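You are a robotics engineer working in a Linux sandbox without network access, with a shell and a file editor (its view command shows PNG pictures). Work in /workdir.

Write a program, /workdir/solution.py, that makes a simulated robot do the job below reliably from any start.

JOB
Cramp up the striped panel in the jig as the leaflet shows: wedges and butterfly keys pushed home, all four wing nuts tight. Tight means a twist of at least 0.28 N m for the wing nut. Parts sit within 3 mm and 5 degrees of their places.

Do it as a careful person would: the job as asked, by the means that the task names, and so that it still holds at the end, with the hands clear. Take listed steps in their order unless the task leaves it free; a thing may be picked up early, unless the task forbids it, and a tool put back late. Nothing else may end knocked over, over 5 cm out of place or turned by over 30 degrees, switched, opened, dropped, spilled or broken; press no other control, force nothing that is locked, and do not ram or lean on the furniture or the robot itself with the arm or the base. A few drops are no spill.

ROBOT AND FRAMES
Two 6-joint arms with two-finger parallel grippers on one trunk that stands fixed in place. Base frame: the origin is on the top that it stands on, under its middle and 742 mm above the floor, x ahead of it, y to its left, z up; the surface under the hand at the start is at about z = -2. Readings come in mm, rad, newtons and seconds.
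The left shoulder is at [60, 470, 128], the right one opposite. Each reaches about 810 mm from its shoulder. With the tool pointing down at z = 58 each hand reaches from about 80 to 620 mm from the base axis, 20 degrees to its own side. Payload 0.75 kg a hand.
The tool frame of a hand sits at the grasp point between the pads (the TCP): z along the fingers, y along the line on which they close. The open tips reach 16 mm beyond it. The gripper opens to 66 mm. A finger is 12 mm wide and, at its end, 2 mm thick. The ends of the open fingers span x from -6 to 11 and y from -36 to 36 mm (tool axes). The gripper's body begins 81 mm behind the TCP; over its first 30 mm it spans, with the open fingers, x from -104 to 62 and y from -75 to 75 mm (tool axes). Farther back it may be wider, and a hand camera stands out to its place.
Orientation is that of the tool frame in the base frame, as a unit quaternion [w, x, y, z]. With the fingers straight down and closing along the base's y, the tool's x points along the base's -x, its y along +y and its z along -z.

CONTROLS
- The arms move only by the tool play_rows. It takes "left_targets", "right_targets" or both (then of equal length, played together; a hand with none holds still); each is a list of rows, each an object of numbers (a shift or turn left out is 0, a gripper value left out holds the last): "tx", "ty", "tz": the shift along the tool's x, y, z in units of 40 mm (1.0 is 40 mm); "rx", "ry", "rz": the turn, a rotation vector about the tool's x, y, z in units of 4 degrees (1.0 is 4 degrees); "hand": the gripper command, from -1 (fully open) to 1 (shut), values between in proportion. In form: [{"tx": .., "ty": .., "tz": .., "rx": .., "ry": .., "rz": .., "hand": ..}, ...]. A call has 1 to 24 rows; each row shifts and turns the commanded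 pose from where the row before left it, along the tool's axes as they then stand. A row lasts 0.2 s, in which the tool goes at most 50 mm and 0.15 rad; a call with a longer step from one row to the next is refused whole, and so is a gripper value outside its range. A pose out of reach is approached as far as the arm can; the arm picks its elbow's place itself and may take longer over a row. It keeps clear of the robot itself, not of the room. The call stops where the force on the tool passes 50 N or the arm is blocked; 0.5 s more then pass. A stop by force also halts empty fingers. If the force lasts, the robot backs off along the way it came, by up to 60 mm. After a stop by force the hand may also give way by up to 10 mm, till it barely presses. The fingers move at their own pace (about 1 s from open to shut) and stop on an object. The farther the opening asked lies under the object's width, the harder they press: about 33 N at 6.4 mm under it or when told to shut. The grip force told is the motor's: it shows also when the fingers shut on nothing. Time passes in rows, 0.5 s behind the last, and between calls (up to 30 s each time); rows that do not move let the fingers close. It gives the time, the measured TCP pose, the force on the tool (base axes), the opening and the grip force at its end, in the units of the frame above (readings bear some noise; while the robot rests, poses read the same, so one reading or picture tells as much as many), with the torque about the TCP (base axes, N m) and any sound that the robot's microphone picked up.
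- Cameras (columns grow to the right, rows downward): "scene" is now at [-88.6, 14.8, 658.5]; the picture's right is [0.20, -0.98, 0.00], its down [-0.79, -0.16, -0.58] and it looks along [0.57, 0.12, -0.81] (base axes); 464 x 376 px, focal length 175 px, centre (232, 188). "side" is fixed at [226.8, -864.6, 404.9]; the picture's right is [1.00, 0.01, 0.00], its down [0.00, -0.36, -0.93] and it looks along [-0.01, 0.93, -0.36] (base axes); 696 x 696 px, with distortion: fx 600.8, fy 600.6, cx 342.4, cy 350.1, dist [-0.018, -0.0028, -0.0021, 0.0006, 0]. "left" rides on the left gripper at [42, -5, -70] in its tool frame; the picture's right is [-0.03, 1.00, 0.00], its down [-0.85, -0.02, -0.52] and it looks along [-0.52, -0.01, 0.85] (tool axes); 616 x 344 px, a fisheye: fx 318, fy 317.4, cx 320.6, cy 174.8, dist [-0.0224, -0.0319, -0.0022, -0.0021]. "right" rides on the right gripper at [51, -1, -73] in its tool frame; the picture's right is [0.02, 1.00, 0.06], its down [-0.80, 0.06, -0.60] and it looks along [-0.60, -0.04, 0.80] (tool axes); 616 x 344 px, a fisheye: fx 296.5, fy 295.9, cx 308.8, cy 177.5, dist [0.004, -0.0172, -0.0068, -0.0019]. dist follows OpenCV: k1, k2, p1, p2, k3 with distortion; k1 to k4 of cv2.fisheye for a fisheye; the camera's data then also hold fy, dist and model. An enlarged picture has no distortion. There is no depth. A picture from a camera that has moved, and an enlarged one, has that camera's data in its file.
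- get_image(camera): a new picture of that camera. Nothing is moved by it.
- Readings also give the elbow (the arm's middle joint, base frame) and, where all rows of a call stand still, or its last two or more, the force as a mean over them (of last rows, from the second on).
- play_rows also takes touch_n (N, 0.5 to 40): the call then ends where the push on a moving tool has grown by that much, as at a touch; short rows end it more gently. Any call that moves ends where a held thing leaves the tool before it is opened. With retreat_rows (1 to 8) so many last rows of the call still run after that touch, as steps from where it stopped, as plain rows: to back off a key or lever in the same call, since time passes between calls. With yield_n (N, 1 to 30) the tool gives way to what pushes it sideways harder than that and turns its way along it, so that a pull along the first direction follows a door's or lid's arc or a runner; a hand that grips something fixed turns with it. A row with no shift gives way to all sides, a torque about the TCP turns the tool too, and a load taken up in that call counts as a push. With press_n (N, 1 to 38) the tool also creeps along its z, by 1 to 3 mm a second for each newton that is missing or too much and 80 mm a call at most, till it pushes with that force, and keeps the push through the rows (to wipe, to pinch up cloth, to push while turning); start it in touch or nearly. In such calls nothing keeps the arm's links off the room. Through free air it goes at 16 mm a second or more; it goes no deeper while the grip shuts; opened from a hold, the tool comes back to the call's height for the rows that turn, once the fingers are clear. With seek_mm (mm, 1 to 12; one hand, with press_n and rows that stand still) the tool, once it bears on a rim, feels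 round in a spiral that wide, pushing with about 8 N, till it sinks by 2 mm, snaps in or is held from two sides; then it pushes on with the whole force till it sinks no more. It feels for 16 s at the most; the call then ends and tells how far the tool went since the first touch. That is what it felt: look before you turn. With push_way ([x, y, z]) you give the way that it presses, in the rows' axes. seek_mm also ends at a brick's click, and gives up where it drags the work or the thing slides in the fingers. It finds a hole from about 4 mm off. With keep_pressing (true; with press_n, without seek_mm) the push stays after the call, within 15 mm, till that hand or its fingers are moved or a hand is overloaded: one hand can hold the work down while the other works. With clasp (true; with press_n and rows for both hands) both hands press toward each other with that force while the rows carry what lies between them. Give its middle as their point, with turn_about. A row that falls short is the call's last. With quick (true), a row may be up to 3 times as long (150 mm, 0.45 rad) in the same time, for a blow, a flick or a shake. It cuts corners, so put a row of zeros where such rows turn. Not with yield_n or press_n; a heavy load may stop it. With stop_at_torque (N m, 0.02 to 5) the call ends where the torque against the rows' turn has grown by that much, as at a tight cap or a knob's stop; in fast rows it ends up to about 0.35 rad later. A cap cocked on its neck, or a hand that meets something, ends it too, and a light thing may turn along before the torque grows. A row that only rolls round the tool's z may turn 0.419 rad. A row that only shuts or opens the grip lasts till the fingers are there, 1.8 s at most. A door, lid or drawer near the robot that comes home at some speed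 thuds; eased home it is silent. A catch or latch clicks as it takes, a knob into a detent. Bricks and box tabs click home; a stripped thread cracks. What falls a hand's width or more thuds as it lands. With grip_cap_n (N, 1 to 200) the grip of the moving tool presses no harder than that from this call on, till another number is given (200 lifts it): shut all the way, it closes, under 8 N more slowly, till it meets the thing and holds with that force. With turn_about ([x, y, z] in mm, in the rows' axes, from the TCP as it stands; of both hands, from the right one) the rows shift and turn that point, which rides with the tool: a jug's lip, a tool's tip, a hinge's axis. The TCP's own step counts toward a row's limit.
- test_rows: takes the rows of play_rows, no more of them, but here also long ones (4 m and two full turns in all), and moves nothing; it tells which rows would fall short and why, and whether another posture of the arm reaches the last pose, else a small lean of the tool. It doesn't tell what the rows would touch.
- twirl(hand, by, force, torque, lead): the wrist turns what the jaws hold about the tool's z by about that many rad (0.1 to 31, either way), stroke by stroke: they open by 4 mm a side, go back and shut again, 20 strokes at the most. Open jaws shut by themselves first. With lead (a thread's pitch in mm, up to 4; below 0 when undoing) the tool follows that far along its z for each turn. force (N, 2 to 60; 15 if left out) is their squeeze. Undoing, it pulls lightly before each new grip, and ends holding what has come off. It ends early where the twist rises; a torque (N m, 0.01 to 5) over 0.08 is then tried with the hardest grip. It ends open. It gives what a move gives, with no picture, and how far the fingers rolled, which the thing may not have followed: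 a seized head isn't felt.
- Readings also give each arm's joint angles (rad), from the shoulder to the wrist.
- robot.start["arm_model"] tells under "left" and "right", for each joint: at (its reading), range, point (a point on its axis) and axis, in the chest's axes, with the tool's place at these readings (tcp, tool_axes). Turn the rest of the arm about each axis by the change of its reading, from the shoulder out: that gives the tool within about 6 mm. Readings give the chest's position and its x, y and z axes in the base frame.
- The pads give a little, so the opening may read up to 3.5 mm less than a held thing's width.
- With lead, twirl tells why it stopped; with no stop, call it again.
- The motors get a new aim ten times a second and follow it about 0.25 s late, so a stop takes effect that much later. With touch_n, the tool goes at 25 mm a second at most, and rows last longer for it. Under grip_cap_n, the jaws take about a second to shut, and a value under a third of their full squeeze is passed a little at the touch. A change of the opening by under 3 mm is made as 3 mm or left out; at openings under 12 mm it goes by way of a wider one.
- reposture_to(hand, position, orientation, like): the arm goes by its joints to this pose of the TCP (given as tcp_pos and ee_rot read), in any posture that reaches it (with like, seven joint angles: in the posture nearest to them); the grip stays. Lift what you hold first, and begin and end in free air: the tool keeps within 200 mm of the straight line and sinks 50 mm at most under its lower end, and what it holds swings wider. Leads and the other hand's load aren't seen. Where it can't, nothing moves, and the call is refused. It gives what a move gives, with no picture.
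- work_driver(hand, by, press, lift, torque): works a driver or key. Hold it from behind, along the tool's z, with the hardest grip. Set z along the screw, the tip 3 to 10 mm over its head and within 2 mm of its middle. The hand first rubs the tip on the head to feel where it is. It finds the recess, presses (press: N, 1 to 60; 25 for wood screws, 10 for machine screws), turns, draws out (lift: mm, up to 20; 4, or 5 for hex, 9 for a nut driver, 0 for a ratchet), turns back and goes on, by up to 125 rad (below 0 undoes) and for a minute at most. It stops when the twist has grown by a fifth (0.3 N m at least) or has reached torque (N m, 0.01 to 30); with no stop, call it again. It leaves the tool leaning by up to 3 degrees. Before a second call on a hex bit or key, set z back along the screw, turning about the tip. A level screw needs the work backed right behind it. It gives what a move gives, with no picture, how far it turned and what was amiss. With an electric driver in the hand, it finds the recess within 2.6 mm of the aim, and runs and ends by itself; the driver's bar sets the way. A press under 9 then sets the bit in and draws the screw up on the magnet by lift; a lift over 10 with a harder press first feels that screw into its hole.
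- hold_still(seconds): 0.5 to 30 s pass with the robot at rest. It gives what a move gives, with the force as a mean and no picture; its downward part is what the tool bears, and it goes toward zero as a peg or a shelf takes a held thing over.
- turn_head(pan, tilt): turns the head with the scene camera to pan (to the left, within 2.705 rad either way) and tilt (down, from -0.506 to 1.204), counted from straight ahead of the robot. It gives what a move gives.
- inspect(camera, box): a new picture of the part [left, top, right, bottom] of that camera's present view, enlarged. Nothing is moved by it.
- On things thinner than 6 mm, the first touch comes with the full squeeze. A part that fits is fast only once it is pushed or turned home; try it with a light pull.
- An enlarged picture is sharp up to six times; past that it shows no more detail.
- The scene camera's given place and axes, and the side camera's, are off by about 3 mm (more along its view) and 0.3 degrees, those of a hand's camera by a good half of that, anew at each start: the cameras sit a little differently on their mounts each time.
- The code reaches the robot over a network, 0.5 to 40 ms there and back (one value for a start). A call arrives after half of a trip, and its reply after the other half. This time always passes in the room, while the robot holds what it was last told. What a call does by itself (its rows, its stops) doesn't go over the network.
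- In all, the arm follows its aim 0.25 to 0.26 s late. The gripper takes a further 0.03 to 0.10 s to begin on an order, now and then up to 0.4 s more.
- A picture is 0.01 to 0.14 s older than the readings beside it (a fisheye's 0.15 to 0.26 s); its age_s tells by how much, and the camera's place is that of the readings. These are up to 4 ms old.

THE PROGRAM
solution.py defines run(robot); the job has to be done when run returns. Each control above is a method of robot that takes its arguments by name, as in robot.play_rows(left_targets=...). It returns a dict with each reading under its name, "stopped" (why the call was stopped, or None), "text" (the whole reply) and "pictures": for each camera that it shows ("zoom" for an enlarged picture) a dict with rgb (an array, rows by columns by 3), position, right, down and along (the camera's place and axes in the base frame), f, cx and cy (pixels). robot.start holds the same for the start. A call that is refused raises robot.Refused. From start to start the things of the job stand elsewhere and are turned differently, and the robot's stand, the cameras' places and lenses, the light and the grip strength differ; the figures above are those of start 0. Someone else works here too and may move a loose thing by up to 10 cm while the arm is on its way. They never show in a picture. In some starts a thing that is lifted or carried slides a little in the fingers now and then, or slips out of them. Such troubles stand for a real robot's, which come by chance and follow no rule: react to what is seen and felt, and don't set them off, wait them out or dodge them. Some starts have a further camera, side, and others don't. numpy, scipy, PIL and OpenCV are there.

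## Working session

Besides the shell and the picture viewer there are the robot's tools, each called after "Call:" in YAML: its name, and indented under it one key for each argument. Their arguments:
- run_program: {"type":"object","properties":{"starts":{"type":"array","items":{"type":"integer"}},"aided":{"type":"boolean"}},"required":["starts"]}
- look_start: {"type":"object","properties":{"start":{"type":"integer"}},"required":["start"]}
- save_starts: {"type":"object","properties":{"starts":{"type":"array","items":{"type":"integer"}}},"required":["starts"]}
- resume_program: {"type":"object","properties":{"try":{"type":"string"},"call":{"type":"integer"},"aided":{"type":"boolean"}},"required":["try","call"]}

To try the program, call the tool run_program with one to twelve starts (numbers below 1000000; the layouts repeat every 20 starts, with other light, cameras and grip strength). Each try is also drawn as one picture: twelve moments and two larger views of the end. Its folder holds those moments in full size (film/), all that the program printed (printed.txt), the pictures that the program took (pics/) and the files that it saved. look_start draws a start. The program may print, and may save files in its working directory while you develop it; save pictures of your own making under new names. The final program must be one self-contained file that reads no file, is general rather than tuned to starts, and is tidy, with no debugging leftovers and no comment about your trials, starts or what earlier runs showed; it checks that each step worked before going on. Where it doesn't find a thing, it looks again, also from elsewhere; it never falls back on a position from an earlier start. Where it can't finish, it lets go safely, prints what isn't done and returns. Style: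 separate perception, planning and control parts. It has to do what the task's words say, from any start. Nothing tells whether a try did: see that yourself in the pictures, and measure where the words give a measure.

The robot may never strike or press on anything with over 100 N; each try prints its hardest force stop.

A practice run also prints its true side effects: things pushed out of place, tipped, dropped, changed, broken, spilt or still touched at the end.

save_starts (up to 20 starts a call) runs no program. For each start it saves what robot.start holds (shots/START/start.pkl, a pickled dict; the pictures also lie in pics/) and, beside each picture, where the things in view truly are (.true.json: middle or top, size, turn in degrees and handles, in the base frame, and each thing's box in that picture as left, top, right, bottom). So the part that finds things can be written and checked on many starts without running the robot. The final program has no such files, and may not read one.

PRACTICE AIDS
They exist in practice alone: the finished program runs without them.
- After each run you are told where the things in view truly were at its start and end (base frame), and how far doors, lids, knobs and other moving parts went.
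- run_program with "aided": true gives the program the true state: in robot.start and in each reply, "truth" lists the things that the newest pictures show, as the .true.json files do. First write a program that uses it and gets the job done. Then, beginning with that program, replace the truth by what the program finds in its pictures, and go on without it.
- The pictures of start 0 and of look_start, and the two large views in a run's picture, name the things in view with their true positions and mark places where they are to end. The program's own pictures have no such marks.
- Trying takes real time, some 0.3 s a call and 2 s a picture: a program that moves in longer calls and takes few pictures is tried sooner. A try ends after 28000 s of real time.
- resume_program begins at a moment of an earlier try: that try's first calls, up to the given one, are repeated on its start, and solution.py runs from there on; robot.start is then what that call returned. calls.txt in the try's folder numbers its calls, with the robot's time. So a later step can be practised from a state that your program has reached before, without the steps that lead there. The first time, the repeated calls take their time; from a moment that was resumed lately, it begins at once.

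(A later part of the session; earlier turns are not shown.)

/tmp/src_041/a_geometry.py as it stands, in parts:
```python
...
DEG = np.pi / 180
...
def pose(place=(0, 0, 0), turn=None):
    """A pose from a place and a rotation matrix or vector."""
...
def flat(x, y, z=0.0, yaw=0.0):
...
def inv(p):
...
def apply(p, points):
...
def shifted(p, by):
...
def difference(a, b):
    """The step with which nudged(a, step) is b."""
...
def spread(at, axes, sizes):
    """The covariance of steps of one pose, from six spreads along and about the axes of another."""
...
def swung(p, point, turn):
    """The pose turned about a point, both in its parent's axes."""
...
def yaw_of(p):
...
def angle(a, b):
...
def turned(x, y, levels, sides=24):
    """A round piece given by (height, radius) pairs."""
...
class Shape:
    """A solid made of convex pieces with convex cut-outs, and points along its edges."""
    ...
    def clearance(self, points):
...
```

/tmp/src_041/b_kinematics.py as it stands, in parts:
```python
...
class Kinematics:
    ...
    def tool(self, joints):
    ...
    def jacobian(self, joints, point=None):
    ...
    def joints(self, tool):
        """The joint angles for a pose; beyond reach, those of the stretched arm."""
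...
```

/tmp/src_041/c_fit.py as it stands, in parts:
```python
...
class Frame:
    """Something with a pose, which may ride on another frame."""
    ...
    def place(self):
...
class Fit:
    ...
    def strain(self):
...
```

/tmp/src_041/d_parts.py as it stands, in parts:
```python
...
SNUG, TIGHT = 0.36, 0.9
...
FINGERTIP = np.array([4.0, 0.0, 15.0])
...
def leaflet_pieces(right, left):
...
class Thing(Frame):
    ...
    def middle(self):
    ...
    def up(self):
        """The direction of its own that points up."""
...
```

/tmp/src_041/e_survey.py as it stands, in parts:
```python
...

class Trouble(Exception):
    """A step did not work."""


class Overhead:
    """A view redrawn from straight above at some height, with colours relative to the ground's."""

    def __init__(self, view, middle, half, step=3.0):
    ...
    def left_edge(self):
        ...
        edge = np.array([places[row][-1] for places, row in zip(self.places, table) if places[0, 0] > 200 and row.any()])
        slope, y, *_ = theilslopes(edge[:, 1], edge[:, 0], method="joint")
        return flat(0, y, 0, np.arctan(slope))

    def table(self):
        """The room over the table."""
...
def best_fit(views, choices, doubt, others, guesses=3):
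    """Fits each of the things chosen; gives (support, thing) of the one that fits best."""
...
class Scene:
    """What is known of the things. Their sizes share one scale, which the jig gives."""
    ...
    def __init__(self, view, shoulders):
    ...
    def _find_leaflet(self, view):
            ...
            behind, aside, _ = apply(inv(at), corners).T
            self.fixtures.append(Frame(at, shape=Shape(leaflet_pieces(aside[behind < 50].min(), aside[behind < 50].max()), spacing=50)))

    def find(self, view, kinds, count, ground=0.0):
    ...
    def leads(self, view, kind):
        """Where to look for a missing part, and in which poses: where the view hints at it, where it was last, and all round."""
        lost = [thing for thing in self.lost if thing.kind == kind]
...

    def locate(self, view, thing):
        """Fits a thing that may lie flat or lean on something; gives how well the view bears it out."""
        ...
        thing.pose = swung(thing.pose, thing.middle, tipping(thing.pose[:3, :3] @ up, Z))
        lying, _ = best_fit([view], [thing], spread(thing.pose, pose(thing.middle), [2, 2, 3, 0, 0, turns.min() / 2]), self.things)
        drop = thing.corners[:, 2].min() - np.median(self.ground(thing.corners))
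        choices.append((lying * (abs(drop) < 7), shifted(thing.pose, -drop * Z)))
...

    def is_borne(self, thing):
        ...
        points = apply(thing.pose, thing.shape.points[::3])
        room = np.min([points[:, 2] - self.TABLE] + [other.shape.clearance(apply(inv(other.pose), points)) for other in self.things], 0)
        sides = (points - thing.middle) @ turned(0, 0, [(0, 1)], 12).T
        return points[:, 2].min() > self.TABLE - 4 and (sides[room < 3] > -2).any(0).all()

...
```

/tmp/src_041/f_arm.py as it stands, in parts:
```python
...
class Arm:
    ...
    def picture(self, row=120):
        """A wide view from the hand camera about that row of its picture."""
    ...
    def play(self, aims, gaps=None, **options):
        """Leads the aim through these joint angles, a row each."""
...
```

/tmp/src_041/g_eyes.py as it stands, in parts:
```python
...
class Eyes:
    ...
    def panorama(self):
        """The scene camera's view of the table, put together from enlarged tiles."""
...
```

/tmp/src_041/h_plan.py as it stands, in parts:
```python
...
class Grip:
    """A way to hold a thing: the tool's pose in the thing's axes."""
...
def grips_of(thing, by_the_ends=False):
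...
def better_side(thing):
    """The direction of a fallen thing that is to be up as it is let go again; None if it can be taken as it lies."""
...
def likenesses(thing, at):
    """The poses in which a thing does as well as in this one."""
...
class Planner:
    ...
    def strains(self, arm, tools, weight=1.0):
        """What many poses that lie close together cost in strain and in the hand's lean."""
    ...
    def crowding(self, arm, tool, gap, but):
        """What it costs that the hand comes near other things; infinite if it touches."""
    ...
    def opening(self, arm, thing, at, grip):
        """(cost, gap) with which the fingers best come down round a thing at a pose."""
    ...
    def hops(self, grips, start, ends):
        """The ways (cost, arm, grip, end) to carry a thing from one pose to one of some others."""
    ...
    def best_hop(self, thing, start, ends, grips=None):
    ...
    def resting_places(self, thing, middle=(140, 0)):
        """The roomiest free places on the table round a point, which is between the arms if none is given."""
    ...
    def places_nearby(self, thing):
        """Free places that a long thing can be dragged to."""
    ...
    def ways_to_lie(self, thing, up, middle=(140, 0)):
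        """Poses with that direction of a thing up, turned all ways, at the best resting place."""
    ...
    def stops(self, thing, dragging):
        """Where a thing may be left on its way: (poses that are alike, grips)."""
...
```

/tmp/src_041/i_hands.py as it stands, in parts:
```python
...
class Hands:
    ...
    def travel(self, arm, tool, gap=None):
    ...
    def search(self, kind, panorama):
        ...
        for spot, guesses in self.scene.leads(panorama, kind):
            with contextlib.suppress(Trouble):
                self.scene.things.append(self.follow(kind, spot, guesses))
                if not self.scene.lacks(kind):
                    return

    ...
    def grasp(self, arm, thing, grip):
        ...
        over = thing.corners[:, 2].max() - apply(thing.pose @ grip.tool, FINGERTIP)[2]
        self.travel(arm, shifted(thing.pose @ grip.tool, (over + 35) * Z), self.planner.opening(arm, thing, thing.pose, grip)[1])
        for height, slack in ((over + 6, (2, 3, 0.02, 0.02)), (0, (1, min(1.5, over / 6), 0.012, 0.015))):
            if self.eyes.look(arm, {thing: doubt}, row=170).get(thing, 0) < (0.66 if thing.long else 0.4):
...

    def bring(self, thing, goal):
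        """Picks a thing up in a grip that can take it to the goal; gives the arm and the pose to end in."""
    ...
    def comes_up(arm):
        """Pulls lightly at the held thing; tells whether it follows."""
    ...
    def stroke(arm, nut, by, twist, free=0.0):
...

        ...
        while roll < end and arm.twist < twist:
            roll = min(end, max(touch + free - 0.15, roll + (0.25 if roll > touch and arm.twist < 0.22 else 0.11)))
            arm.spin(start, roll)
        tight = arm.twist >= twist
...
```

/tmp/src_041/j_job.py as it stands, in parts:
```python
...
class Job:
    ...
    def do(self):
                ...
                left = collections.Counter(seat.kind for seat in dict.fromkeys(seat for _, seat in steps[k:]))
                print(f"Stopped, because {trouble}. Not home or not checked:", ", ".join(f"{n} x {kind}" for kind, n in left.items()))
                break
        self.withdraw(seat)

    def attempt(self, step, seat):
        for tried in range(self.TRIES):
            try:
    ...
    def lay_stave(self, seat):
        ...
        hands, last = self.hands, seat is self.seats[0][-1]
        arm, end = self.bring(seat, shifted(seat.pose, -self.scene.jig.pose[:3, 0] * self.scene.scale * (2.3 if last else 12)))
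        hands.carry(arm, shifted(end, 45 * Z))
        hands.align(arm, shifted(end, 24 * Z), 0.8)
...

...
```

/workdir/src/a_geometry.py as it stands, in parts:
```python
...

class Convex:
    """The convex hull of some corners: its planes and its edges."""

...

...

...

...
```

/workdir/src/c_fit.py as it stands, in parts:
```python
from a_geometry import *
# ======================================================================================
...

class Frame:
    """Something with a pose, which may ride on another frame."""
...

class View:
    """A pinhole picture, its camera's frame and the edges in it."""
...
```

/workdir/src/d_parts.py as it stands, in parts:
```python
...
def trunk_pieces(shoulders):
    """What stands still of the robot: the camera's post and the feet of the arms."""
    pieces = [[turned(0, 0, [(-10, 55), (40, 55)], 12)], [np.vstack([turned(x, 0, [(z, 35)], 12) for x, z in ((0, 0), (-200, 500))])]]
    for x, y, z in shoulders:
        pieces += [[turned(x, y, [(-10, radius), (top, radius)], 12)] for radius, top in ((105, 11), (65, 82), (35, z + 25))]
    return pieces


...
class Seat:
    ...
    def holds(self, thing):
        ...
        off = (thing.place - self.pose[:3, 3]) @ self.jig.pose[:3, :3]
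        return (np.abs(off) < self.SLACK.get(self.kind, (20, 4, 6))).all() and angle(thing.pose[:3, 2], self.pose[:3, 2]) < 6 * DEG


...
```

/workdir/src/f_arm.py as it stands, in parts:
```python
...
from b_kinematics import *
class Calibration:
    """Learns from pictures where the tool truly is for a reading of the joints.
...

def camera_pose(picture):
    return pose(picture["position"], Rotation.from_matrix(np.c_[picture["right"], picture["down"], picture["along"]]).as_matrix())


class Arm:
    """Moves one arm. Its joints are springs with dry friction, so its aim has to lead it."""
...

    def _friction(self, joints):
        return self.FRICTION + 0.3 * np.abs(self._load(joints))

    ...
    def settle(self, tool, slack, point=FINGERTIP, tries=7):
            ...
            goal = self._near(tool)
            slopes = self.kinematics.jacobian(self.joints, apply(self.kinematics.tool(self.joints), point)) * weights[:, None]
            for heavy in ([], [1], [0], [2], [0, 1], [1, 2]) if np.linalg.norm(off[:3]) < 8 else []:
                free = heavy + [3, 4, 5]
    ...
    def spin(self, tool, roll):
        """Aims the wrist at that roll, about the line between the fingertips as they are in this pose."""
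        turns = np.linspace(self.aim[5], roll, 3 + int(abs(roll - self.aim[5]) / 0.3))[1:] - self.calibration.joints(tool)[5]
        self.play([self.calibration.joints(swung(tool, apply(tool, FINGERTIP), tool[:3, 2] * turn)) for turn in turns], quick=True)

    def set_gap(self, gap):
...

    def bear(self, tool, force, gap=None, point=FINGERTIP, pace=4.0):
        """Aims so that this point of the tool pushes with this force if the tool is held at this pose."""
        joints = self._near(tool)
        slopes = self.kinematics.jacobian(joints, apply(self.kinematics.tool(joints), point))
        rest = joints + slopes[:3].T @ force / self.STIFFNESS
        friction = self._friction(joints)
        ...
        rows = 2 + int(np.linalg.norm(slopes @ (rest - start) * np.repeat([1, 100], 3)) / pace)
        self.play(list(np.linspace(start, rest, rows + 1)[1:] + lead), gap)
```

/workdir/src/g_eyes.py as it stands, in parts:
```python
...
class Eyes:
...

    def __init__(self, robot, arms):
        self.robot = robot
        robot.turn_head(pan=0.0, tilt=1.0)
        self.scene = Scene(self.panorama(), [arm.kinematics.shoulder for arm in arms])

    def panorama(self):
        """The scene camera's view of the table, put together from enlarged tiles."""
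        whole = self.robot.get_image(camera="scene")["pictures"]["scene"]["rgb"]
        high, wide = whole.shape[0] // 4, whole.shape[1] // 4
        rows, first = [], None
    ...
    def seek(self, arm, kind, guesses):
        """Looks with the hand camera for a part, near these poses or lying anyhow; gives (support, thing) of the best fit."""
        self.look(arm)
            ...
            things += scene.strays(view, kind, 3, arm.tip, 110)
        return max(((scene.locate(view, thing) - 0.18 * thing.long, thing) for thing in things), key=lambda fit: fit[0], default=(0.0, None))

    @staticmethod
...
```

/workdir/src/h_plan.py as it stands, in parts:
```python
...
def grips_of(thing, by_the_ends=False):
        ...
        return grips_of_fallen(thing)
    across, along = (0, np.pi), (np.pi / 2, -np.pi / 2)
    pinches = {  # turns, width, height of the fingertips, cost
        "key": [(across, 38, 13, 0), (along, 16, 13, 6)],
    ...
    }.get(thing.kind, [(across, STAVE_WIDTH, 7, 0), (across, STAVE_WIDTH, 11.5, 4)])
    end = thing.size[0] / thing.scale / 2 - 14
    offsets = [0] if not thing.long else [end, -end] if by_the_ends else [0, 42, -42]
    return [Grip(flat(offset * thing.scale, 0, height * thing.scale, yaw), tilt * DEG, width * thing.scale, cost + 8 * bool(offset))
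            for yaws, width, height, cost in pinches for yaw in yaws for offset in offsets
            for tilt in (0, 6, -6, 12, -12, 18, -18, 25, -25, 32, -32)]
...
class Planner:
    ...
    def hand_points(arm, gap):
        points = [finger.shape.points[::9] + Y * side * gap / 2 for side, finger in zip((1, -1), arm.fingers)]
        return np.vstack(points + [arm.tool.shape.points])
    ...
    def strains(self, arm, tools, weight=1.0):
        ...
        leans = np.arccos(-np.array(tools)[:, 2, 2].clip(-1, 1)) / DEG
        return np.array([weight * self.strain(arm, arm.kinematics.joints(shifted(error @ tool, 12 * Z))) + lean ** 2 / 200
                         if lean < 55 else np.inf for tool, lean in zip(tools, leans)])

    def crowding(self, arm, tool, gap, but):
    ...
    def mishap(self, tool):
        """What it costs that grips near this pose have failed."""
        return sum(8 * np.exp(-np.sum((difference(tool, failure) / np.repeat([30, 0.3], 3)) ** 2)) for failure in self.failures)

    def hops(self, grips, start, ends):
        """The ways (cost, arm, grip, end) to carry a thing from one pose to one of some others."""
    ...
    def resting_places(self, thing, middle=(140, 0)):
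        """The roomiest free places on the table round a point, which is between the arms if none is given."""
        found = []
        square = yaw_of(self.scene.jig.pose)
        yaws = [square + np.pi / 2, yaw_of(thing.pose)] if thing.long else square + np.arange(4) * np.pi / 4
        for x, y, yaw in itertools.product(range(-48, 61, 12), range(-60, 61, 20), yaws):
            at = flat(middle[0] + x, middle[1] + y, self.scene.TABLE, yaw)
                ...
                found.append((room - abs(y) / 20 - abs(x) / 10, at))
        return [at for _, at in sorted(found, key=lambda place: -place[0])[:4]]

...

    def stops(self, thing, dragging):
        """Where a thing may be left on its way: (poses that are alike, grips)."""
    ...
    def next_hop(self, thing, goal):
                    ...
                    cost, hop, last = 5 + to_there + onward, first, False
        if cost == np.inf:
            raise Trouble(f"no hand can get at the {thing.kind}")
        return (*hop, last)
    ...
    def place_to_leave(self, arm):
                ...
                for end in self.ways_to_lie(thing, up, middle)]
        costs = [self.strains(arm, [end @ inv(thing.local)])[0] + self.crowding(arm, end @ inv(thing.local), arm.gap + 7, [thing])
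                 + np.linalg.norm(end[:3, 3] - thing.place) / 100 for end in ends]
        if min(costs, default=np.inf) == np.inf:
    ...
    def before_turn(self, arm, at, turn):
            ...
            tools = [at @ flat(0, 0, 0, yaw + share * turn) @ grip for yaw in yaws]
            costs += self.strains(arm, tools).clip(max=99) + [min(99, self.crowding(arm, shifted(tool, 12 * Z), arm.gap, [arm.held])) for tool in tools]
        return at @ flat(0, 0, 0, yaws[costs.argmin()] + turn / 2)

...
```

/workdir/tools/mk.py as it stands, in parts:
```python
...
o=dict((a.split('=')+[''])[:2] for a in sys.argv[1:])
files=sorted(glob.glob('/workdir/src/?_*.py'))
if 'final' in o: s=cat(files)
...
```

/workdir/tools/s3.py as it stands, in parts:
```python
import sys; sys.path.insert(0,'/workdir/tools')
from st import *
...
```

```bash
cd /workdir && grep -an "no hand can get at" runs/041_start148/log.txt; n=$(grep -an "no hand can get at" runs/041_start148/log.txt | head -1 | cut -d: -f1); sed -n "$((n-32)),$((n+14))p" runs/041_start148/log.txt | cut -c1-220; grep -al "no hand can get at" runs/03[7-9]*/log.txt runs/04*/log.txt; cat tools/st.py
```

```text
391:[494 770s] TROUBLE no hand can get at the washer
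[454 691s]  look r dtool [-1.9 -0.2 -1.8  0.   0.  -0. ] seen 6 jig 0.64/652 bar 0.97/198 [-0.1  0.4  0.1  0.   0.   0. ] injig [  49.6 -190.4   -0.1   -0.     0.   179.5] 0.3s
[455 694s]  settle 1 calls True [-1.6  0.4 -0.1] [-0.1 -0.  -0.2] bend 1.08
[456 694s]  look r dtool [-0.1  0.1 -0.6  0.1  0.1  0. ] seen 4 jig 0.62/516 bar 0.97/212 [-0.4  0.1  0.1 -0.   0.  -0. ] injig [  50.  -190.5    0.    -0.     0.   179.5] 0.3s
[457 696s]  settle 1 calls True [ 0.2 -0.1  0. ] [-0.1  0.1 -0.1] bend 1.1
[458 697s]  gap 0 -> 29.3 33.3 N
[460 699s]  look r dtool [-0.1  0.  -0.7 -0.1  0.  -0. ] seen 4 jig 0.58/449 held 0.87/255 [-0.1 -0.4 -0.2 -0.   0.1 -0.1] injig [  49.4 -190.7   25.3    0.4    0.5  179.9] 0.3s
[460 699s]  way r [[400, -115, 175], [262, -37, 175], [262, -37, 142]] 0.3s
[464 712s]  look r dtool [-0.3 -0.   0.9  0.  -0.  -0.1] seen 9 jig 0.74/274 held 0.86/257 [ 0.6  0.3 -0.1 -0.1  0.1 -0.1] injig [   2.9 -113.2  114.5   -0.1    0.2   -0.6] 0.4s
[465 714s]  settle 1 calls True [-0.1  0.6 -1.3] [ 0.  -0.2 -0. ] bend 1.18
[466 714s]  look r dtool [ 0.1  0.2 -0.2 -0.  -0.   0. ] seen 9 jig 0.78/332 held 0.86/256 [ 0.1 -0.4 -0.1 -0.4  0.   0.1] injig [  -0.  -111.6   94.3   -0.5   -0.2    0.1] 0.4s
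[469 718s]  settle 3 calls True [0.2 0.4 0.9] [ 0.2 -0.2 -0. ] bend 1.18
[470 719s]  bear [-0. -0. -3.] off [-1.1 -1.5 -2.1] [ 0.3  0.1 -0.2] F [0.5 1.8 1.8] gap 29.3
[471 722s]  bear [-0. -0. -1.] off [ 0.1 -0.3 -0. ] [ 0.1  0.  -0. ] F [1.1 3.6 2.3] gap 29.3
[472 724s]  bear [ -0.  -0. -10.] off [-0.6 -1.2 -0.2] [ 0.1  0.  -0. ] F [-1.7 -2.9  9.4] gap 29.3
[473 725s]  bear [-0. -0. -1.] off [-0.  -0.2  0. ] [ 0.1  0.1 -0. ] F [0.4 1.3 2.4] gap 29.3
[474 726s]  gap 36.3 -> 36.3 0.1 N
[476 728s]  look r dtool [-0.3 -0.1  0.4  0.   0.   0. ] seen 9 jig 0.73/402 bar 0.89/242 [-0.5 -1.1 -0.2 -0.1  0.1  0.1] injig [  -0.5 -113.1   53.8   -0.1    0.1    0.1] 0.4s
[476 728s] CHECK bar [-0.5 -1.1 -0.2] 0.1
[476 728s] STEP 18 <lambda> [('washer', array([106., 112.]))] real 860
[476 728s] HOP washer [ 443. -358.   18.] [0. 0. 1.] right cost 3 w 25 leans [6, 6] to [128.   0.  -2.] False 6.2s
[476 728s]  way r [[260, -38, 120], [438, -355, 120], [438, -355, 72]] 0.1s
[479 742s]  look r dtool [-0.1  0.1  0.3  0.  -0.   0. ] seen 7 jig 0.75/14 washer 0.72/82 [ 0.1 -0.2  0.   0.   0.   0.6] injig [ 121.4 -424.7   18.8    0.     0.    82.7] 0.3s
[480 744s]  settle 1 calls True [ 1.1 -1.7 -0.1] [0.2 0.  0.3] bend 1.7
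[481 744s]  look r dtool [-0.1  0.1 -0.2  0.1 -0.1  0. ] seen 7 jig 0.00/0 washer 0.84/102 [-0.  -0.   0.   0.   0.   1.5] injig [ 121.5 -424.7   18.9    0.     0.    84.2] 0.3s
[483 747s]  settle 2 calls True [ 0.4  0.1 -0.1] [-0.2  0.4  0.1] bend 1.71
[484 749s]  gap 0 -> 24.1 33.3 N
[486 750s]  look r dtool [ 0.2  0.1  0.3 -0.  -0.  -0. ] seen 7 jig 0.00/0 held 0.82/91 [ 0.2 -0.1  0.1  0.2 -0.4  0.1] injig [ 121.8 -424.7   46.3    0.4    0.3   84.1] 0.3s
[486 750s]  way r [[438, -355, 150], [133, -3, 150], [133, -3, 48]] 0.2s
[490 763s]  look r dtool [-0.2 -0.3 -0.2  0.1  0.1  0. ] seen 4 jig 0.65/238 held 0.71/93 [ 0.6 -0.1 -1.6  0.5  0.1  0. ] injig [-164.7  -71.9   34.7    0.8   -0.2  -90.2] 0.2s
[491 765s]  settle 1 calls True [-1.8 -0.7 -0.8] [ 0.4  0.1 -0.3] bend 1.34
[492 767s]  bear [-0. -0. -3.] off [-0.3 -1.  -1.8] [ 0.2 -0.3 -0.1] F [ 0.5 -1.8  5.2] gap 24.1
[493 768s]  gap 31.1 -> 31.0 0.0 N
[494 770s] TROUBLE no hand can get at the washer
[495 774s]  way r [[131, -2, 120], [320, -495, 290]] 0.1s
[510 780s] HOP washer [ 451. -288.   18.] [0. 0. 1.] right cost 0 w 25 leans [6, 6] to [128. -60.  -2.] False 2.9s
[510 780s]  way r [[446, -285, 72]] 0.0s
[512 789s]  look r dtool [ 0.3  0.2  0.  -0.1  0.1  0. ] seen 5 jig 0.31/71 washer 0.77/80 [ 0.1  0.   0.   0.  -0.  -1.5] injig [ 131.6 -357.8   19.     0.     0.    80.5] 0.2s
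[513 791s]  settle 1 calls True [0.5 1.7 1.5] [ 0.3 -0.  -0.2] bend 1.54
[514 791s]  look r dtool [-0.1 -0.2 -0.1  0.1 -0.2 -0. ] seen 4 jig 0.82/34 washer 0.87/97 [-0.1  0.2 -0.  -0.  -0.  -1.8] injig [ 131.5 -357.9   19.     0.     0.    78.7] 0.2s
[515 793s]  settle 1 calls True [ 0.  -0.2 -0.2] [-0.  -0.1  0.3] bend 1.55
[516 794s]  gap 0 -> 23.8 33.4 N
[518 796s]  look r dtool [ 0.2 -0.   0.2 -0.2  0.   0. ] seen 4 jig 0.00/0 held 0.81/97 [ 0.2  0.1  0.1  0.1 -0.5  0. ] injig [ 131.6 -357.9   45.6    0.3    0.4   78.7] 0.2s
[518 796s]  way r [[447, -285, 120], [133, -60, 120], [133, -60, 45]] 0.1s
[521 806s]  look r dtool [ 0.3 -0.5  0.6  0.  -0.2 -0.2] seen 5 jig 0.56/202 held 0.78/97 [-1.  -0.1 -0.3 -0.3  0.1  0.1] injig [-168.1 -129.3   33.3    0.4   -0.4  -59.7] 0.2s
[522 808s]  settle 1 calls True [-1.2  0.3 -0.2] [ 0.1 -0.  -0.3] bend 1.57
[523 810s]  bear [-0. -0. -3.] off [-1.3 -0.9  0.5] [-0.1  0.5  0.3] F [-1.1  0.9  8.6] gap 23.8
[524 811s]  gap 30.8 -> 30.7 0.1 N
runs/041_start148/log.txt
"""offline: from st import *; J=load('033_start100',1)"""
import sys,glob,os,io,zlib,base64,pickle
os.makedirs('/tmp/off',exist_ok=True); os.chdir('/tmp/off'); sys.path.insert(0,'/workdir')
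import solution as S
from solution import *
class _B:
    n=0;t=0
S.BOT=_B()
def load(run,k):
    f=glob.glob(f'/workdir/runs/{run}/state_{k:02d}_*')[0]
    J,_,_=S._U(io.BytesIO(zlib.decompress(base64.b64decode(open(f).read())))).load(); S.JOB=J
    J.scene.guard=Frame(shape=Shape(guard_pieces([a.kinematics.shoulder for a in J.hands.arms]),spacing=500))
    J.planner=J.hands.planner=Planner(J.scene,J.hands.arms); return J
def view(run,n):
    d=[d for d in pickle.load(open(f'/workdir/runs/{run}/data.pkl','rb')) if d[0]=='view' and d[1]==n][0][2]
    im=np.ascontiguousarray(cv2.imread(f'/workdir/runs/{run}/v/{n:04d}.jpg')[...,::-1])
    return View(dict(rgb=im,f=d['f'],cx=d['centre'][0]+.5,cy=d['centre'][1]+.5),Frame(d['cam']))
def panos(run): return [d[1] for d in pickle.load(open(f'/workdir/runs/{run}/data.pkl','rb')) if d[0]=='view' and d[2]['tool'] is None]
_FS=[Shape(finger_pieces(s),spacing=0.7) for s in(1,-1)]
@functools.cache
def _views(run): return {d[1]:d[2] for d in pickle.load(open(f'/workdir/runs/{run}/data.pkl','rb')) if d[0]=='view'}
def handview(run,n):
    d=_views(run)[n]; v=view(run,n); v.covers=[Frame(d['tool']@pose((x,s*(d['gap']/2-.5),.5)),None,f) for s,f in zip((1,-1),_FS) for x in(-.6,.8)]
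    return v,[Thing(*t) for t in d['things']],apply(d['tool'],FINGERTIP)
```

```bash
cd /workdir && grep -a "HOP\|STEP" runs/041_start148/log.txt | sed -n 30,60p | cut -c1-170; cat > tools/t15.py <<'E'
from st import *
J=load('041_start148',18); P=J.planner
seat=J.seats[4][0]; w=J.loose('washer')[0]
print(J.scene.jig.place, yaw_of(J.scene.jig.pose)/DEG, seat.pose[:3,3], [a.kinematics.shoulder for a in P.arms])
goals=likenesses(w,seat.pose); p0=w.pose
for x in (92,104,116,124,128,132,140):
    row=[]
    for y in (-20,-2,0,20,40,60):
        at=flat(x,y,-2,yaw_of(J.scene.jig.pose))
        a=P.best_hop(w,p0,likenesses(w,at))[0]; b=P.best_hop(w,at,goals)[0]
        row.append(f'{a:5.1f}/{b:5.1f}')
    print(x,*row,flush=True)
E
cd tools && time python t15.py
```

```text
[403 602s] STEP 16 <lambda> [('bar', array([  0., 112.]))] real 723
[403 602s] HOP bar [ 236. -205.   -2.] [0. 0. 1.] right cost 0 w 29 leans [12, 12] to [128. -40.  -2.] False 0.7s
[420 634s] HOP bar [128. -42.  -2.] [0. 0. 1.] left cost 0 w 29 leans [6, 6] to [295. 199.  55.] True 0.0s
[450 681s] STEP 17 <lambda> [('bar', array([   0., -112.]))] real 803
[450 681s] HOP bar [ 358. -115.   -2.] [-0. -0.  1.] right cost 8 w 29 leans [6, 6] to [304. -35.  55.] True 0.6s
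[476 728s] STEP 18 <lambda> [('washer', array([106., 112.]))] real 860
[476 728s] HOP washer [ 443. -358.   18.] [0. 0. 1.] right cost 3 w 25 leans [6, 6] to [128.   0.  -2.] False 6.2s
[510 780s] HOP washer [ 451. -288.   18.] [0. 0. 1.] right cost 0 w 25 leans [6, 6] to [128. -60.  -2.] False 2.9s
[525 813s] HOP washer [127. -61.  -2.] [0. 0. 1.] left cost 3 w 25 leans [0, 0] to [406. 203.  80.] True 0.3s
[556 860s] STEP 19 <lambda> [('washer', array([-106.,  112.]))] real 1014
[556 860s] HOP washer [ 389. -282.   18.] [0. 0. 1.] right cost 0 w 25 leans [6, 6] to [128. -60.  -2.] False 3.0s
[572 898s] HOP washer [127. -62.  -2.] [0. 0. 1.] left cost 3 w 25 leans [6, 6] to [184. 195.  80.] True 2.2s
[608 950s] STEP 20 <lambda> [('washer', array([ 106., -112.]))] real 1112
[608 950s] HOP washer [ 383. -352.   18.] [0. 0. 1.] right cost 0 w 25 leans [12, 12] to [415. -31.  80.] True 0.2s
[631 984s] STEP 21 <lambda> [('washer', array([-106., -112.]))] real 1161
[631 984s] HOP washer [127.   0.  -2.] [-0.  0.  1.] right cost 3 w 25 leans [6, 6] to [193. -39.  80.] True 2.3s
[656 1024s] STEP 22 <lambda> [('nut', array([106., 112.]))] real 1214
[656 1024s] HOP nut [ 256. -362.    8.] [ 0. -0.  1.] right cost 0 w 41 leans [6, 6] to [128.  20.  -2.] False 0.5s
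[672 1052s] HOP nut [128.  19.  -2.] [0. 0. 1.] left cost 0 w 41 leans [6, 6] to [406. 203.  92.] True 0.0s
[703 1102s] STEP 23 <lambda> [('nut', array([-106.,  112.]))] real 1288
[703 1102s] HOP nut [ 306. -349.    8.] [-0.  0.  1.] right cost 0 w 41 leans [6, 6] to [128.  20.  -2.] False 0.6s
[719 1138s] HOP nut [127.  19.  -2.] [0. 0. 1.] left cost 0 w 41 leans [6, 6] to [184. 195.  92.] True 0.0s
[745 1180s] STEP 24 <lambda> [('nut', array([ 106., -112.]))] real 1351
[745 1180s] HOP nut [ 337. -287.    8.] [ 0. -0.  1.] right cost 0 w 41 leans [12, 12] to [415. -31.  92.] True 0.0s
[768 1220s] STEP 25 <lambda> [('nut', array([-106., -112.]))] real 1386
[768 1220s] HOP nut [ 282. -270.    8.] [-0.  0.  1.] right cost 0 w 41 leans [0, 0] to [193. -39.  92.] True 0.0s
[790 1253s] STEP 26 run_down [('nut', array([106., 112.]))] real 1419
[883 1397s] STEP 27 run_down [('nut', array([-106.,  112.]))] real 1533
[974 1539s] STEP 28 run_down [('nut', array([ 106., -112.]))] real 1650
[1083 1705s] STEP 29 run_down [('nut', array([-106., -112.]))] real 1782
[1168 1837s] STEP 30 snug_up [('nut', array([-106., -112.]))] real 1888
[299.38  81.85  -2.  ] 2.0856341061336194 [406.1  203.17  79.73] [array([ 60., 470., 128.]), array([  60., -470.,  128.])]
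92   7.5/ 14.0   8.5/ 63.8   6.8/ 65.0   6.7/  9.2   6.4/  6.2   4.6/  4.6
104   6.6/ 12.6   6.4/ 21.6   6.5/ 21.6   3.6/ 10.2   3.6/  6.8   3.8/  4.6
116   6.2/  inf   6.0/ 12.1   6.8/  8.6   2.3/  5.5   5.9/  5.9   3.3/  5.5
124   5.1/ 15.2   5.9/ 16.3   6.0/ 16.4   1.2/  4.8   5.3/ 11.6   5.0/  6.0
128   6.7/ 17.0   7.7/ 20.0   7.8/  inf   2.7/  7.2   4.8/ 11.1   3.4/  5.9
132   7.0/ 21.1   8.6/ 22.0   9.0/ 22.1   3.3/  5.7   4.9/ 10.6   2.5/  6.4
140  33.5/  inf   5.1/  inf   9.9/  inf   4.4/ 21.0   1.9/  9.7   1.5/ 18.6
real	0m42.246s
user	0m42.762s
sys	0m0.264s
```

```bash
cd /workdir && cat tools/cat.py tools/ed.py; grep -n "^from [a-j]_\|^import [a-j]_" -r tools exp | head -20; awk 'length>125{print FILENAME":"FNR": "length}' src/*.py
```

```text
import sys,re
def cat(files):
    out=[]
    for f in files:
        out.append(re.sub(r'^from [a-z]_\w+ import \*\n','',open(f).read(),flags=re.M).strip('\n'))
    return '\n\n\n'.join(out)+'\n'
if __name__=='__main__': open('/workdir/solution.py','w').write(cat(sys.argv[1:]))
def sub(f,*pairs):
    f='/workdir/'+f;s=open(f).read()
    for a,b in pairs:
        assert s.count(a)==1,(f,s.count(a),a);s=s.replace(a,b)
    open(f,'w').write(s)
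def between(f,a,b,new):
    f='/workdir/'+f;s=open(f).read();i=s.index(a);j=s.index(b,i+1) if b else len(s);open(f,'w').write(s[:i]+new+s[j:])
tools/t7.py:3:from b_kinematics import *
tools/p6.py:2:from b_kinematics import *
tools/p.py:4:from f_arm import *
tools/p3.py:2:from h_plan import *
tools/t14.py:2:from e_survey import *
tools/t13.py:2:from e_survey import *
tools/p4.py:2:from b_kinematics import *
tools/q.py:2:from f_arm import *
tools/shapes_dev.py:2:from c_fit import *
tools/p2.py:2:from b_kinematics import *
tools/t11.py:2:import c_fit
tools/show.py:3:from g_eyes import *
tools/t6.py:3:from b_kinematics import *
tools/t12.py:3:from d_parts import *
tools/p7.py:2:from h_plan import *
tools/p5.py:2:from b_kinematics import *
src/d_parts.py:81: 134
src/d_parts.py:167: 131
src/e_survey.py:171: 136
src/e_survey.py:224: 129
src/e_survey.py:241: 131
src/e_survey.py:250: 136
src/f_arm.py:61: 130
src/f_arm.py:198: 126
src/f_arm.py:214: 131
src/g_eyes.py:69: 126
src/g_eyes.py:75: 141
src/h_plan.py:41: 132
src/h_plan.py:152: 128
src/h_plan.py:213: 126
src/h_plan.py:243: 130
src/h_plan.py:255: 152
src/i_hands.py:109: 129
src/j_job.py:31: 134
src/j_job.py:59: 127
src/j_job.py:112: 127
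```

```bash
cd /workdir && cat > /tmp/re1.py <<'E'
import sys,os,re
sys.path.insert(0,'/workdir/tools')
from ed import *
R=lambda f: re.sub(r'^from [a-z]_\w+ import \*\n','',open('/workdir/src/'+f).read(),flags=re.M)
BAR='# '+'='*86+'\n'
H=lambda t: BAR+'# '+t+'\n'+BAR+'\n\n'
a,b,c,d,e,f,g,h,i,j=[R(x) for x in sorted(os.listdir('/workdir/src')) if x.endswith('.py')]
def cut(s,x,y):
    p=s.index(x);q=s.index(y,p+1);return s[:p]+s[q:],s[p:q]
c,frame=cut(c,'class Frame:','class View:')
e,trouble=cut(e,'class Trouble','class Overhead')
a=a.replace('class Convex:',frame+'class Convex:')
a=a.replace('theilslopes\n\n','theilslopes\n\n\n'+trouble)
a='''"""Cramps up the striped panel: staves, wedges, butterfly keys, bars, washers and wing nuts.

MODELS      the arms, the parts and the parts' seats in the jig
PERCEPTION  finds the things, and where the hands truly are, by fitting the models to pictures
PLANNING    chooses grips, hand-overs and ways through the air
CONTROL     moves the soft arms; fetches, inserts, pushes and turns
THE JOB     takes the leaflet's steps in their order and checks each
"""

'''+a
f,calib=cut(f,'class Calibration:','# =====')
f,cam=cut(f,'def camera_pose','class Arm:')
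files={'a_geometry':a,'b_kinematics':H('MODELS: the arms')+b,'c_parts':d,'d_fit':c,'e_survey':e,
 'f_eyes':H('PERCEPTION: keeping the scene and the hands true to the pictures')+cam+calib+g,'g_plan':h,'h_arm':f,'i_hands':i,'j_job':j}
for x in os.listdir('/workdir/src'):
    if x.endswith('.py'): os.remove('/workdir/src/'+x)
prev=None
for k,s in files.items():
    open(f'/workdir/src/{k}.py','w').write((f'from {prev} import *\n' if prev else '')+s.strip('\n')+'\n'); prev=k

sub('src/c_parts.py',
('''    pieces = [[turned(0, 0, [(-10, 55), (40, 55)], 12)], [np.vstack([turned(x, 0, [(z, 35)], 12) for x, z in ((0, 0), (-200, 500))])]]
''','''    pieces = [[turned(0, 0, [(-10, 55), (40, 55)], 12)],
              [np.vstack([turned(x, 0, [(z, 35)], 12) for x, z in ((0, 0), (-200, 500))])]]
'''),
('''        pieces += [[turned(x, y, [(-10, radius), (top, radius)], 12)] for radius, top in ((105, 11), (65, 82), (35, z + 25))]
''','''        pieces += [[turned(x, y, [(-10, radius), (top, radius)], 12)]
                   for radius, top in ((105, 11), (65, 82), (35, z + 25))]
'''),
('''        return (np.abs(off) < self.SLACK.get(self.kind, (20, 4, 6))).all() and angle(thing.pose[:3, 2], self.pose[:3, 2]) < 6 * DEG
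''','''        lean = angle(thing.pose[:3, 2], self.pose[:3, 2])
        return (np.abs(off) < self.SLACK.get(self.kind, (20, 4, 6))).all() and lean < 6 * DEG
'''))
sub('src/e_survey.py',
('''            self.fixtures.append(Frame(at, shape=Shape(leaflet_pieces(aside[behind < 50].min(), aside[behind < 50].max()), spacing=50)))
''','''            pieces = leaflet_pieces(aside[behind < 50].min(), aside[behind < 50].max())
            self.fixtures.append(Frame(at, shape=Shape(pieces, spacing=50)))
'''),
('''"""Where to look for a missing part, and in which poses: where the view hints at it, where it was last, and all round."""''',
 '''"""(spot, likely poses) for a missing part: where the view hints at it, where it was last, and all round."""'''),
('''        lying, _ = best_fit([view], [thing], spread(thing.pose, pose(thing.middle), [2, 2, 3, 0, 0, turns.min() / 2]), self.things)
''','''        doubt = spread(thing.pose, pose(thing.middle), [2, 2, 3, 0, 0, turns.min() / 2])
        lying, _ = best_fit([view], [thing], doubt, self.things)
'''),
('''        room = np.min([points[:, 2] - self.TABLE] + [other.shape.clearance(apply(inv(other.pose), points)) for other in self.things], 0)
''','''        room = np.min([other.shape.clearance(apply(inv(other.pose), points)) for other in self.things]
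                      + [points[:, 2] - self.TABLE], 0)
'''))
sub('src/f_eyes.py',
('''    def __init__(self, robot, arms):
        self.robot = robot
        robot.turn_head(pan=0.0, tilt=1.0)
        self.scene = Scene(self.panorama(), [arm.kinematics.shoulder for arm in arms])
''','''    def __init__(self, robot, arms):
        self.robot = robot
        for pan, tilt in ((0.0, 1.0), (0.15, 0.9), (-0.15, 1.1)):
            robot.turn_head(pan=pan, tilt=tilt)
            with contextlib.suppress(Trouble, ValueError):
                self.scene = Scene(self.panorama(), [arm.kinematics.shoulder for arm in arms])
                return
        raise Trouble("the jig is not to be seen")
'''),
('''        """Looks with the hand camera for a part, near these poses or lying anyhow; gives (support, thing) of the best fit."""''',
 '''        """Looks with the hand camera for a part, near these poses or lying anyhow; gives the best (support, thing)."""'''),
('''        return max(((scene.locate(view, thing) - 0.18 * thing.long, thing) for thing in things), key=lambda fit: fit[0], default=(0.0, None))
''','''        fits = [(scene.locate(view, thing) - 0.18 * thing.long, thing) for thing in things]
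        return max(fits, key=lambda fit: fit[0], default=(0.0, None))
'''))
sub('src/h_arm.py',
('''        points = [finger''' ,'''        points = [finger''') if False else
('''            slopes = self.kinematics.jacobian(self.joints, apply(self.kinematics.tool(self.joints), point)) * weights[:, None]
''','''            slopes = self._slopes(self.joints, point) * weights[:, None]
'''),
('''        slopes = self.kinematics.jacobian(joints, apply(self.kinematics.tool(joints), point))
''','''        slopes = self._slopes(joints, point)
'''),
('''    def _friction(self, joints):
''','''    def _slopes(self, joints, point):
        return self.kinematics.jacobian(joints, apply(self.kinematics.tool(joints), point))

    def _friction(self, joints):
'''),
('''        turns = np.linspace(self.aim[5], roll, 3 + int(abs(roll - self.aim[5]) / 0.3))[1:] - self.calibration.joints(tool)[5]
        self.play([self.calibration.joints(swung(tool, apply(tool, FINGERTIP), tool[:3, 2] * turn)) for turn in turns], quick=True)
''','''        rolls = np.linspace(self.aim[5], roll, 3 + int(abs(roll - self.aim[5]) / 0.3))[1:]
        tip, turns = apply(tool, FINGERTIP), rolls - self.calibration.joints(tool)[5]
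        self.play([self.calibration.joints(swung(tool, tip, tool[:3, 2] * turn)) for turn in turns], quick=True)
'''),
('def bear(self, tool, force, gap=None, point','def bear(self, tool, force, point'),
('[1:] + lead), gap)','[1:] + lead))'),
('''    return pose(picture''','''    return pose(picture''') if False else ('class Arm:','class Arm:'))
sub('src/f_eyes.py',
('''    return pose(picture["position"], Rotation.from_matrix(np.c_[picture["right"], picture["down"], picture["along"]]).as_matrix())
''','''    axes = np.c_[picture["right"], picture["down"], picture["along"]]
    return pose(picture["position"], Rotation.from_matrix(axes).as_matrix())
'''))
sub('src/g_plan.py',
('''    return [Grip(flat(offset * thing.scale, 0, height * thing.scale, yaw), tilt * DEG, width * thing.scale, cost + 8 * bool(offset))
''','''    return [Grip(flat(offset * scale, 0, height * scale, yaw), tilt * DEG, width * scale, cost + 8 * bool(offset))
'''),
('    across, along = (0, np.pi), (np.pi / 2, -np.pi / 2)\n','    scale, across, along = thing.scale, (0, np.pi), (np.pi / 2, -np.pi / 2)\n'),
('thing.size[0] / thing.scale / 2 - 14','thing.size[0] / scale / 2 - 14'),
('''        return np.array([weight * self.strain(arm, arm.kinematics.joints(shifted(error @ tool, 12 * Z))) + lean ** 2 / 200
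                         if lean < 55 else np.inf for tool, lean in zip(tools, leans)])
''','''        return np.array([weight * self.strain(arm, arm.kinematics.joints(shifted(error @ tool, 12 * Z)))
                         if lean < 55 else np.inf for tool, lean in zip(tools, leans)]) + leans ** 2 / 200
'''),
('''        return sum(8 * np.exp(-np.sum((difference(tool, failure) / np.repeat([30, 0.3], 3)) ** 2)) for failure in self.failures)
''','''        return sum(8 * np.exp(-np.sum((difference(tool, failure) / np.repeat([30, 0.3], 3)) ** 2))
                   for failure in self.failures)
'''),
('''        """The roomiest free places on the table round a point, which is between the arms if none is given."""
        found = []
        square = yaw_of(self.scene.jig.pose)
        yaws = [square + np.pi / 2, yaw_of(thing.pose)] if thing.long else square + np.arange(4) * np.pi / 4
''','''        """Free places on the table, the roomiest first, round a point that is between the arms if none is given."""
        found = []
        square = yaw_of(self.scene.jig.pose)
        yaws = ([square + np.pi / 2, yaw_of(thing.pose)] if thing.long else
                square + np.arange(1 if thing.kind == "washer" else 4) * np.pi / 4)
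'''),
('-place[0])[:4]]','-place[0])[:24]]'),
('''            costs += self.strains(arm, tools).clip(max=99) + [min(99, self.crowding(arm, shifted(tool, 12 * Z), arm.gap, [arm.held])) for tool in tools]
''','''            crowdings = [self.crowding(arm, shifted(tool, 12 * Z), arm.gap, [arm.held]) for tool in tools]
            costs += np.minimum(self.strains(arm, tools), 99) + np.minimum(crowdings, 99)
'''),
('''        costs = [self.strains(arm, [end @ inv(thing.local)])[0] + self.crowding(arm, end @ inv(thing.local), arm.gap + 7, [thing])
''','''        grip = inv(thing.local)
        costs = [self.strains(arm, [end @ grip])[0] + self.crowding(arm, end @ grip, arm.gap + 7, [thing])
'''))
between('src/g_plan.py','    def stops(self','        if cost == np.inf:\n            raise Trouble(f"no hand can get at',
'''    def stops(self, thing):
        """Where a thing may be left on its way: (poses that are alike, grips, the cost that makes it worth a thought)."""
        if thing.fallen:
            return [([place], None, 6) for place in self.ways_to_lie(thing, thing.up)]
        rests = [likenesses(thing, place)[::6 if thing.kind == "nut" else 1] for place in self.resting_places(thing)]
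        drags = self.places_nearby(thing) if thing.long else []
        return ([(places, None, 6) for places in rests[:4]]
                + [([place], grips_of(thing, by_the_ends=True), 15) for place in drags]
                + [(places, None, 25) for places in rests[4:]])

    def next_hop(self, thing, goal):
        """(arm, grip, end, last): to the goal, or to where a thing gets on its foot or another grip takes over."""
        goals, last = likenesses(thing, goal), True
        if (up := better_side(thing)) is not None:
            goals, last = self.ways_to_lie(thing, up) + self.ways_to_lie(thing, up, thing.middle), False
        cost, *hop = self.best_hop(thing, thing.pose, goals)
        for places, grips, worth in self.stops(thing) if cost > 6 else []:
            if cost <= worth:
                break
            to_there, *first = self.best_hop(thing, thing.pose, places, grips)
            if to_there + 5 < cost:
                onward = self.best_hop(thing, places[0], goals)[0]
                if grips:
                    onward = min(onward, 20 + self.best_hop(thing, places[0], places)[0])
                if 5 + to_there + onward < cost:
                    cost, hop, last = 5 + to_there + onward, first, False
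''')
sub('src/i_hands.py',
('''        self.travel(arm, shifted(thing.pose @ grip.tool, (over + 35) * Z), self.planner.opening(arm, thing, thing.pose, grip)[1])
''','''        _, gap = self.planner.opening(arm, thing, thing.pose, grip)
        self.travel(arm, shifted(thing.pose @ grip.tool, (over + 35) * Z), gap)
'''),
('''            roll = min(end, max(touch + free - 0.15, roll + (0.25 if roll > touch and arm.twist < 0.22 else 0.11)))
''','''            runs = roll > touch + 0.2 and arm.twist < 0.22
            step = 0.25 if runs else 0.05 if twist > SNUG else 0.11
            roll = min(end, max(touch + free - 0.15, roll + step))
'''))
sub('src/j_job.py',
('''                print(f"Stopped, because {trouble}. Not home or not checked:", ", ".join(f"{n} x {kind}" for kind, n in left.items()))
                break
''','''                print(f"Stopped, because {trouble}. Not home or not checked:",
                      ", ".join(f"{count} x {kind}" for kind, count in left.items()))
                break
        else:
            print("The panel is cramped up.")
'''),
('''            with contextlib.suppress(Trouble):
                for arm in self.hands.arms:
                    if arm.holding and np.linalg.norm(arm.held.place - seat.pose[:3, 3]) < 35 and not self.hands.comes_up(arm):
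''','''            with contextlib.suppress(Trouble, ValueError):
                for arm in self.hands.arms:
                    at_seat = arm.holding and np.linalg.norm(arm.held.place - seat.pose[:3, 3]) < 35
                    if at_seat and not self.hands.comes_up(arm):
'''),
('''        arm, end = self.bring(seat, shifted(seat.pose, -self.scene.jig.pose[:3, 0] * self.scene.scale * (2.3 if last else 12)))
''','''        short = self.scene.scale * (2.3 if last else 12)
        arm, end = self.bring(seat, shifted(seat.pose, -short * self.scene.jig.pose[:3, 0]))
'''))
E
rm -rf src/__pycache__; python /tmp/re1.py && sed -i 's/from f_arm import/from h_arm import/; s/from g_eyes import/from h_arm import/; s/from h_plan import/from h_arm import/' tools/*.py && python tools/mk.py && awk 'length>122{print FILENAME":"FNR": "length}' src/*.py; ls src; grep -n "\.bear(" src/*.py exp/drop.py
```

```text
src/b_kinematics.py:55: 123
src/c_parts.py:69: 123
src/c_parts.py:182: 123
src/d_fit.py:140: 125
src/d_fit.py:222: 123
src/e_survey.py:255: 124
src/g_plan.py:57: 125
src/g_plan.py:236: 125
src/g_plan.py:320: 123
src/i_hands.py:228: 123
a_geometry.py
b_kinematics.py
c_parts.py
d_fit.py
e_survey.py
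f_eyes.py
g_plan.py
h_arm.py
i_hands.py
j_job.py
src/i_hands.py:120:                arm.bear(arm.tool.pose, 0 * Z)
src/i_hands.py:170:        arm.bear(at @ inv(arm.held.local), -force * Z, point=arm.held.local[:3, 3], pace=pace)
src/i_hands.py:176:        arm.bear(shifted(arm.tool.pose, 3 * Z), 4 * Z)
src/i_hands.py:247:        arm.bear(shifted(start, run * way), force * way)
src/i_hands.py:248:        arm.bear(shifted(start, (run - 5) * way), 0 * way, pace=10)
```

```bash
cd /workdir && python tools/mk.py state=041_start147:34
```

```text
resume call 1198
```

```bash
cd /workdir && python tools/mk.py && cat > tools/t15.py <<'E'
from st import *
for run,k,kind,si in (('041_start148',18,'washer',(4,0)),('041_start148',16,'bar',(3,0)),('041_start148',22,'nut',(5,0)),('041_start147',8,'key',(2,0)),('041_start147',0,'dark stave',(0,0))):
    J=load(run,k); P=J.planner; seat=J.seats[si[0]][si[1]]
    for w in J.loose(kind):
        t=time.time(); a,g,e,l=P.next_hop(w,seat.pose); print(kind,a.side,g.cost,e[:3,3].round(),l,round(time.time()-t,1))
    if kind=='washer':
        w.pose=flat(128,0,-2,yaw_of(J.scene.jig.pose)); t=time.time(); a,g,e,l=P.next_hop(w,seat.pose); print('stuck',a.side,g.cost,e[:3,3].round(),l,round(time.time()-t,1))
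E
cd tools && time python t15.py
```

```text
washer right 0 [128.  20.  -2.] False 4.7
washer right 0 [128.  20.  -2.] False 4.8
washer right 0 [128.  20.  -2.] False 4.5
washer right 0 [128.  20.  -2.] False 4.5
TROUBLE 0 no hand can get at the washerTraceback (most recent call last):
  File "/workdir/tools/t15.py", line 7, in <module>
    w.pose=flat(128,0,-2,yaw_of(J.scene.jig.pose)); t=time.time(); a,g,e,l=P.next_hop(w,seat.pose); print('stuck',a.side,g.cost,e[:3,3].round(),l,round(time.time()-t,1))
                                                                           ~~~~~~~~~~^^^^^^^^^^^^^
  File "/workdir/solution.py", line 2285, in <lambda>
    setattr(cls, name, lambda self, *a, **k: f(old, self, *a, **k))
                                             ~^^^^^^^^^^^^^^^^^^^^
  File "/workdir/solution.py", line 2335, in _
    t0 = time.process_time(); out = old(self, thing, *a, **k)
                                    ~~~^^^^^^^^^^^^^^^^^^^^^^
  File "/workdir/solution.py", line 1458, in next_hop
    raise Trouble(f"no hand can get at the {thing.kind}")
solution.Trouble: no hand can get at the washer

real	0m30.340s
user	0m31.065s
sys	0m0.264s
```

```bash
cd /workdir && cat > tools/t15.py <<'E'
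from st import *
J=load('041_start148',18); P=J.planner; seat=J.seats[4][0]; w=J.loose('washer')[-1]
w.pose=flat(128,0,-2,yaw_of(J.scene.jig.pose))
print([(t.kind,t.middle.round()) for t in J.scene.things if np.linalg.norm(t.middle-w.middle)<150])
print(P.best_hop(w,w.pose,[w.pose])[:2])
H=P.hops(grips_of(w),w.pose,[w.pose]); print(len(H))
out=[(c+P.opening(a,w,w.pose,g)[0],a.side,g.cost,round(yaw_of(w.pose@g.tool)/DEG),round(angle(g.tool[:3,2],-Z)/DEG)) for c,a,g,e in H]
for o in sorted(out)[:25]: print(o)
print([p[:2,3] for p in P.resting_places(w)])
E
cd tools && time python t15.py
```

```text
[('wedge', array([214.,  28.,  56.])), ('washer', array([128.,   0.,   0.])), ('dark stave', array([245.,  80.,  44.]))]
(inf, None)
206
(np.float64(inf), 'left', 0, -178, 6)
(np.float64(inf), 'left', 0, -178, 12)
(np.float64(inf), 'left', 0, -178, 18)
(np.float64(inf), 'left', 0, -178, 25)
(np.float64(inf), 'left', 0, -178, 32)
(np.float64(inf), 'left', 0, -148, 6)
(np.float64(inf), 'left', 0, -148, 12)
(np.float64(inf), 'left', 0, -148, 18)
(np.float64(inf), 'left', 0, -148, 25)
(np.float64(inf), 'left', 0, -148, 32)
(np.float64(inf), 'left', 0, -118, 6)
(np.float64(inf), 'left', 0, -118, 12)
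(np.float64(inf), 'left', 0, -118, 18)
(np.float64(inf), 'left', 0, -118, 25)
(np.float64(inf), 'left', 0, -118, 32)
(np.float64(inf), 'left', 0, -58, 6)
(np.float64(inf), 'left', 0, -58, 12)
(np.float64(inf), 'left', 0, -58, 18)
(np.float64(inf), 'left', 0, -58, 25)
(np.float64(inf), 'left', 0, -28, 6)
(np.float64(inf), 'left', 0, -28, 12)
(np.float64(inf), 'left', 0, -28, 18)
(np.float64(inf), 'left', 0, -28, 25)
(np.float64(inf), 'left', 0, -28, 32)
(np.float64(inf), 'left', 0, 2, 6)
[array([128.,   0.]), array([128., -20.]), array([128.,  20.]), array([116.,   0.]), array([128., -40.]), array([116., -20.]), array([116.,  20.]), array([104.,   0.]), array([128.,  40.]), array([128., -60.]), array([116., -40.]), array([116.,  40.]), array([104., -20.]), array([104.,  20.]), array([116., -60.]), array([116.,  60.]), array([104., -40.]), array([104.,  40.]), array([128.,  60.]), array([104., -60.]), array([104.,  60.]), array([ 92., -40.]), array([92., 40.]), array([ 92., -60.])]
real	0m2.347s
user	0m3.138s
sys	0m0.244s
```

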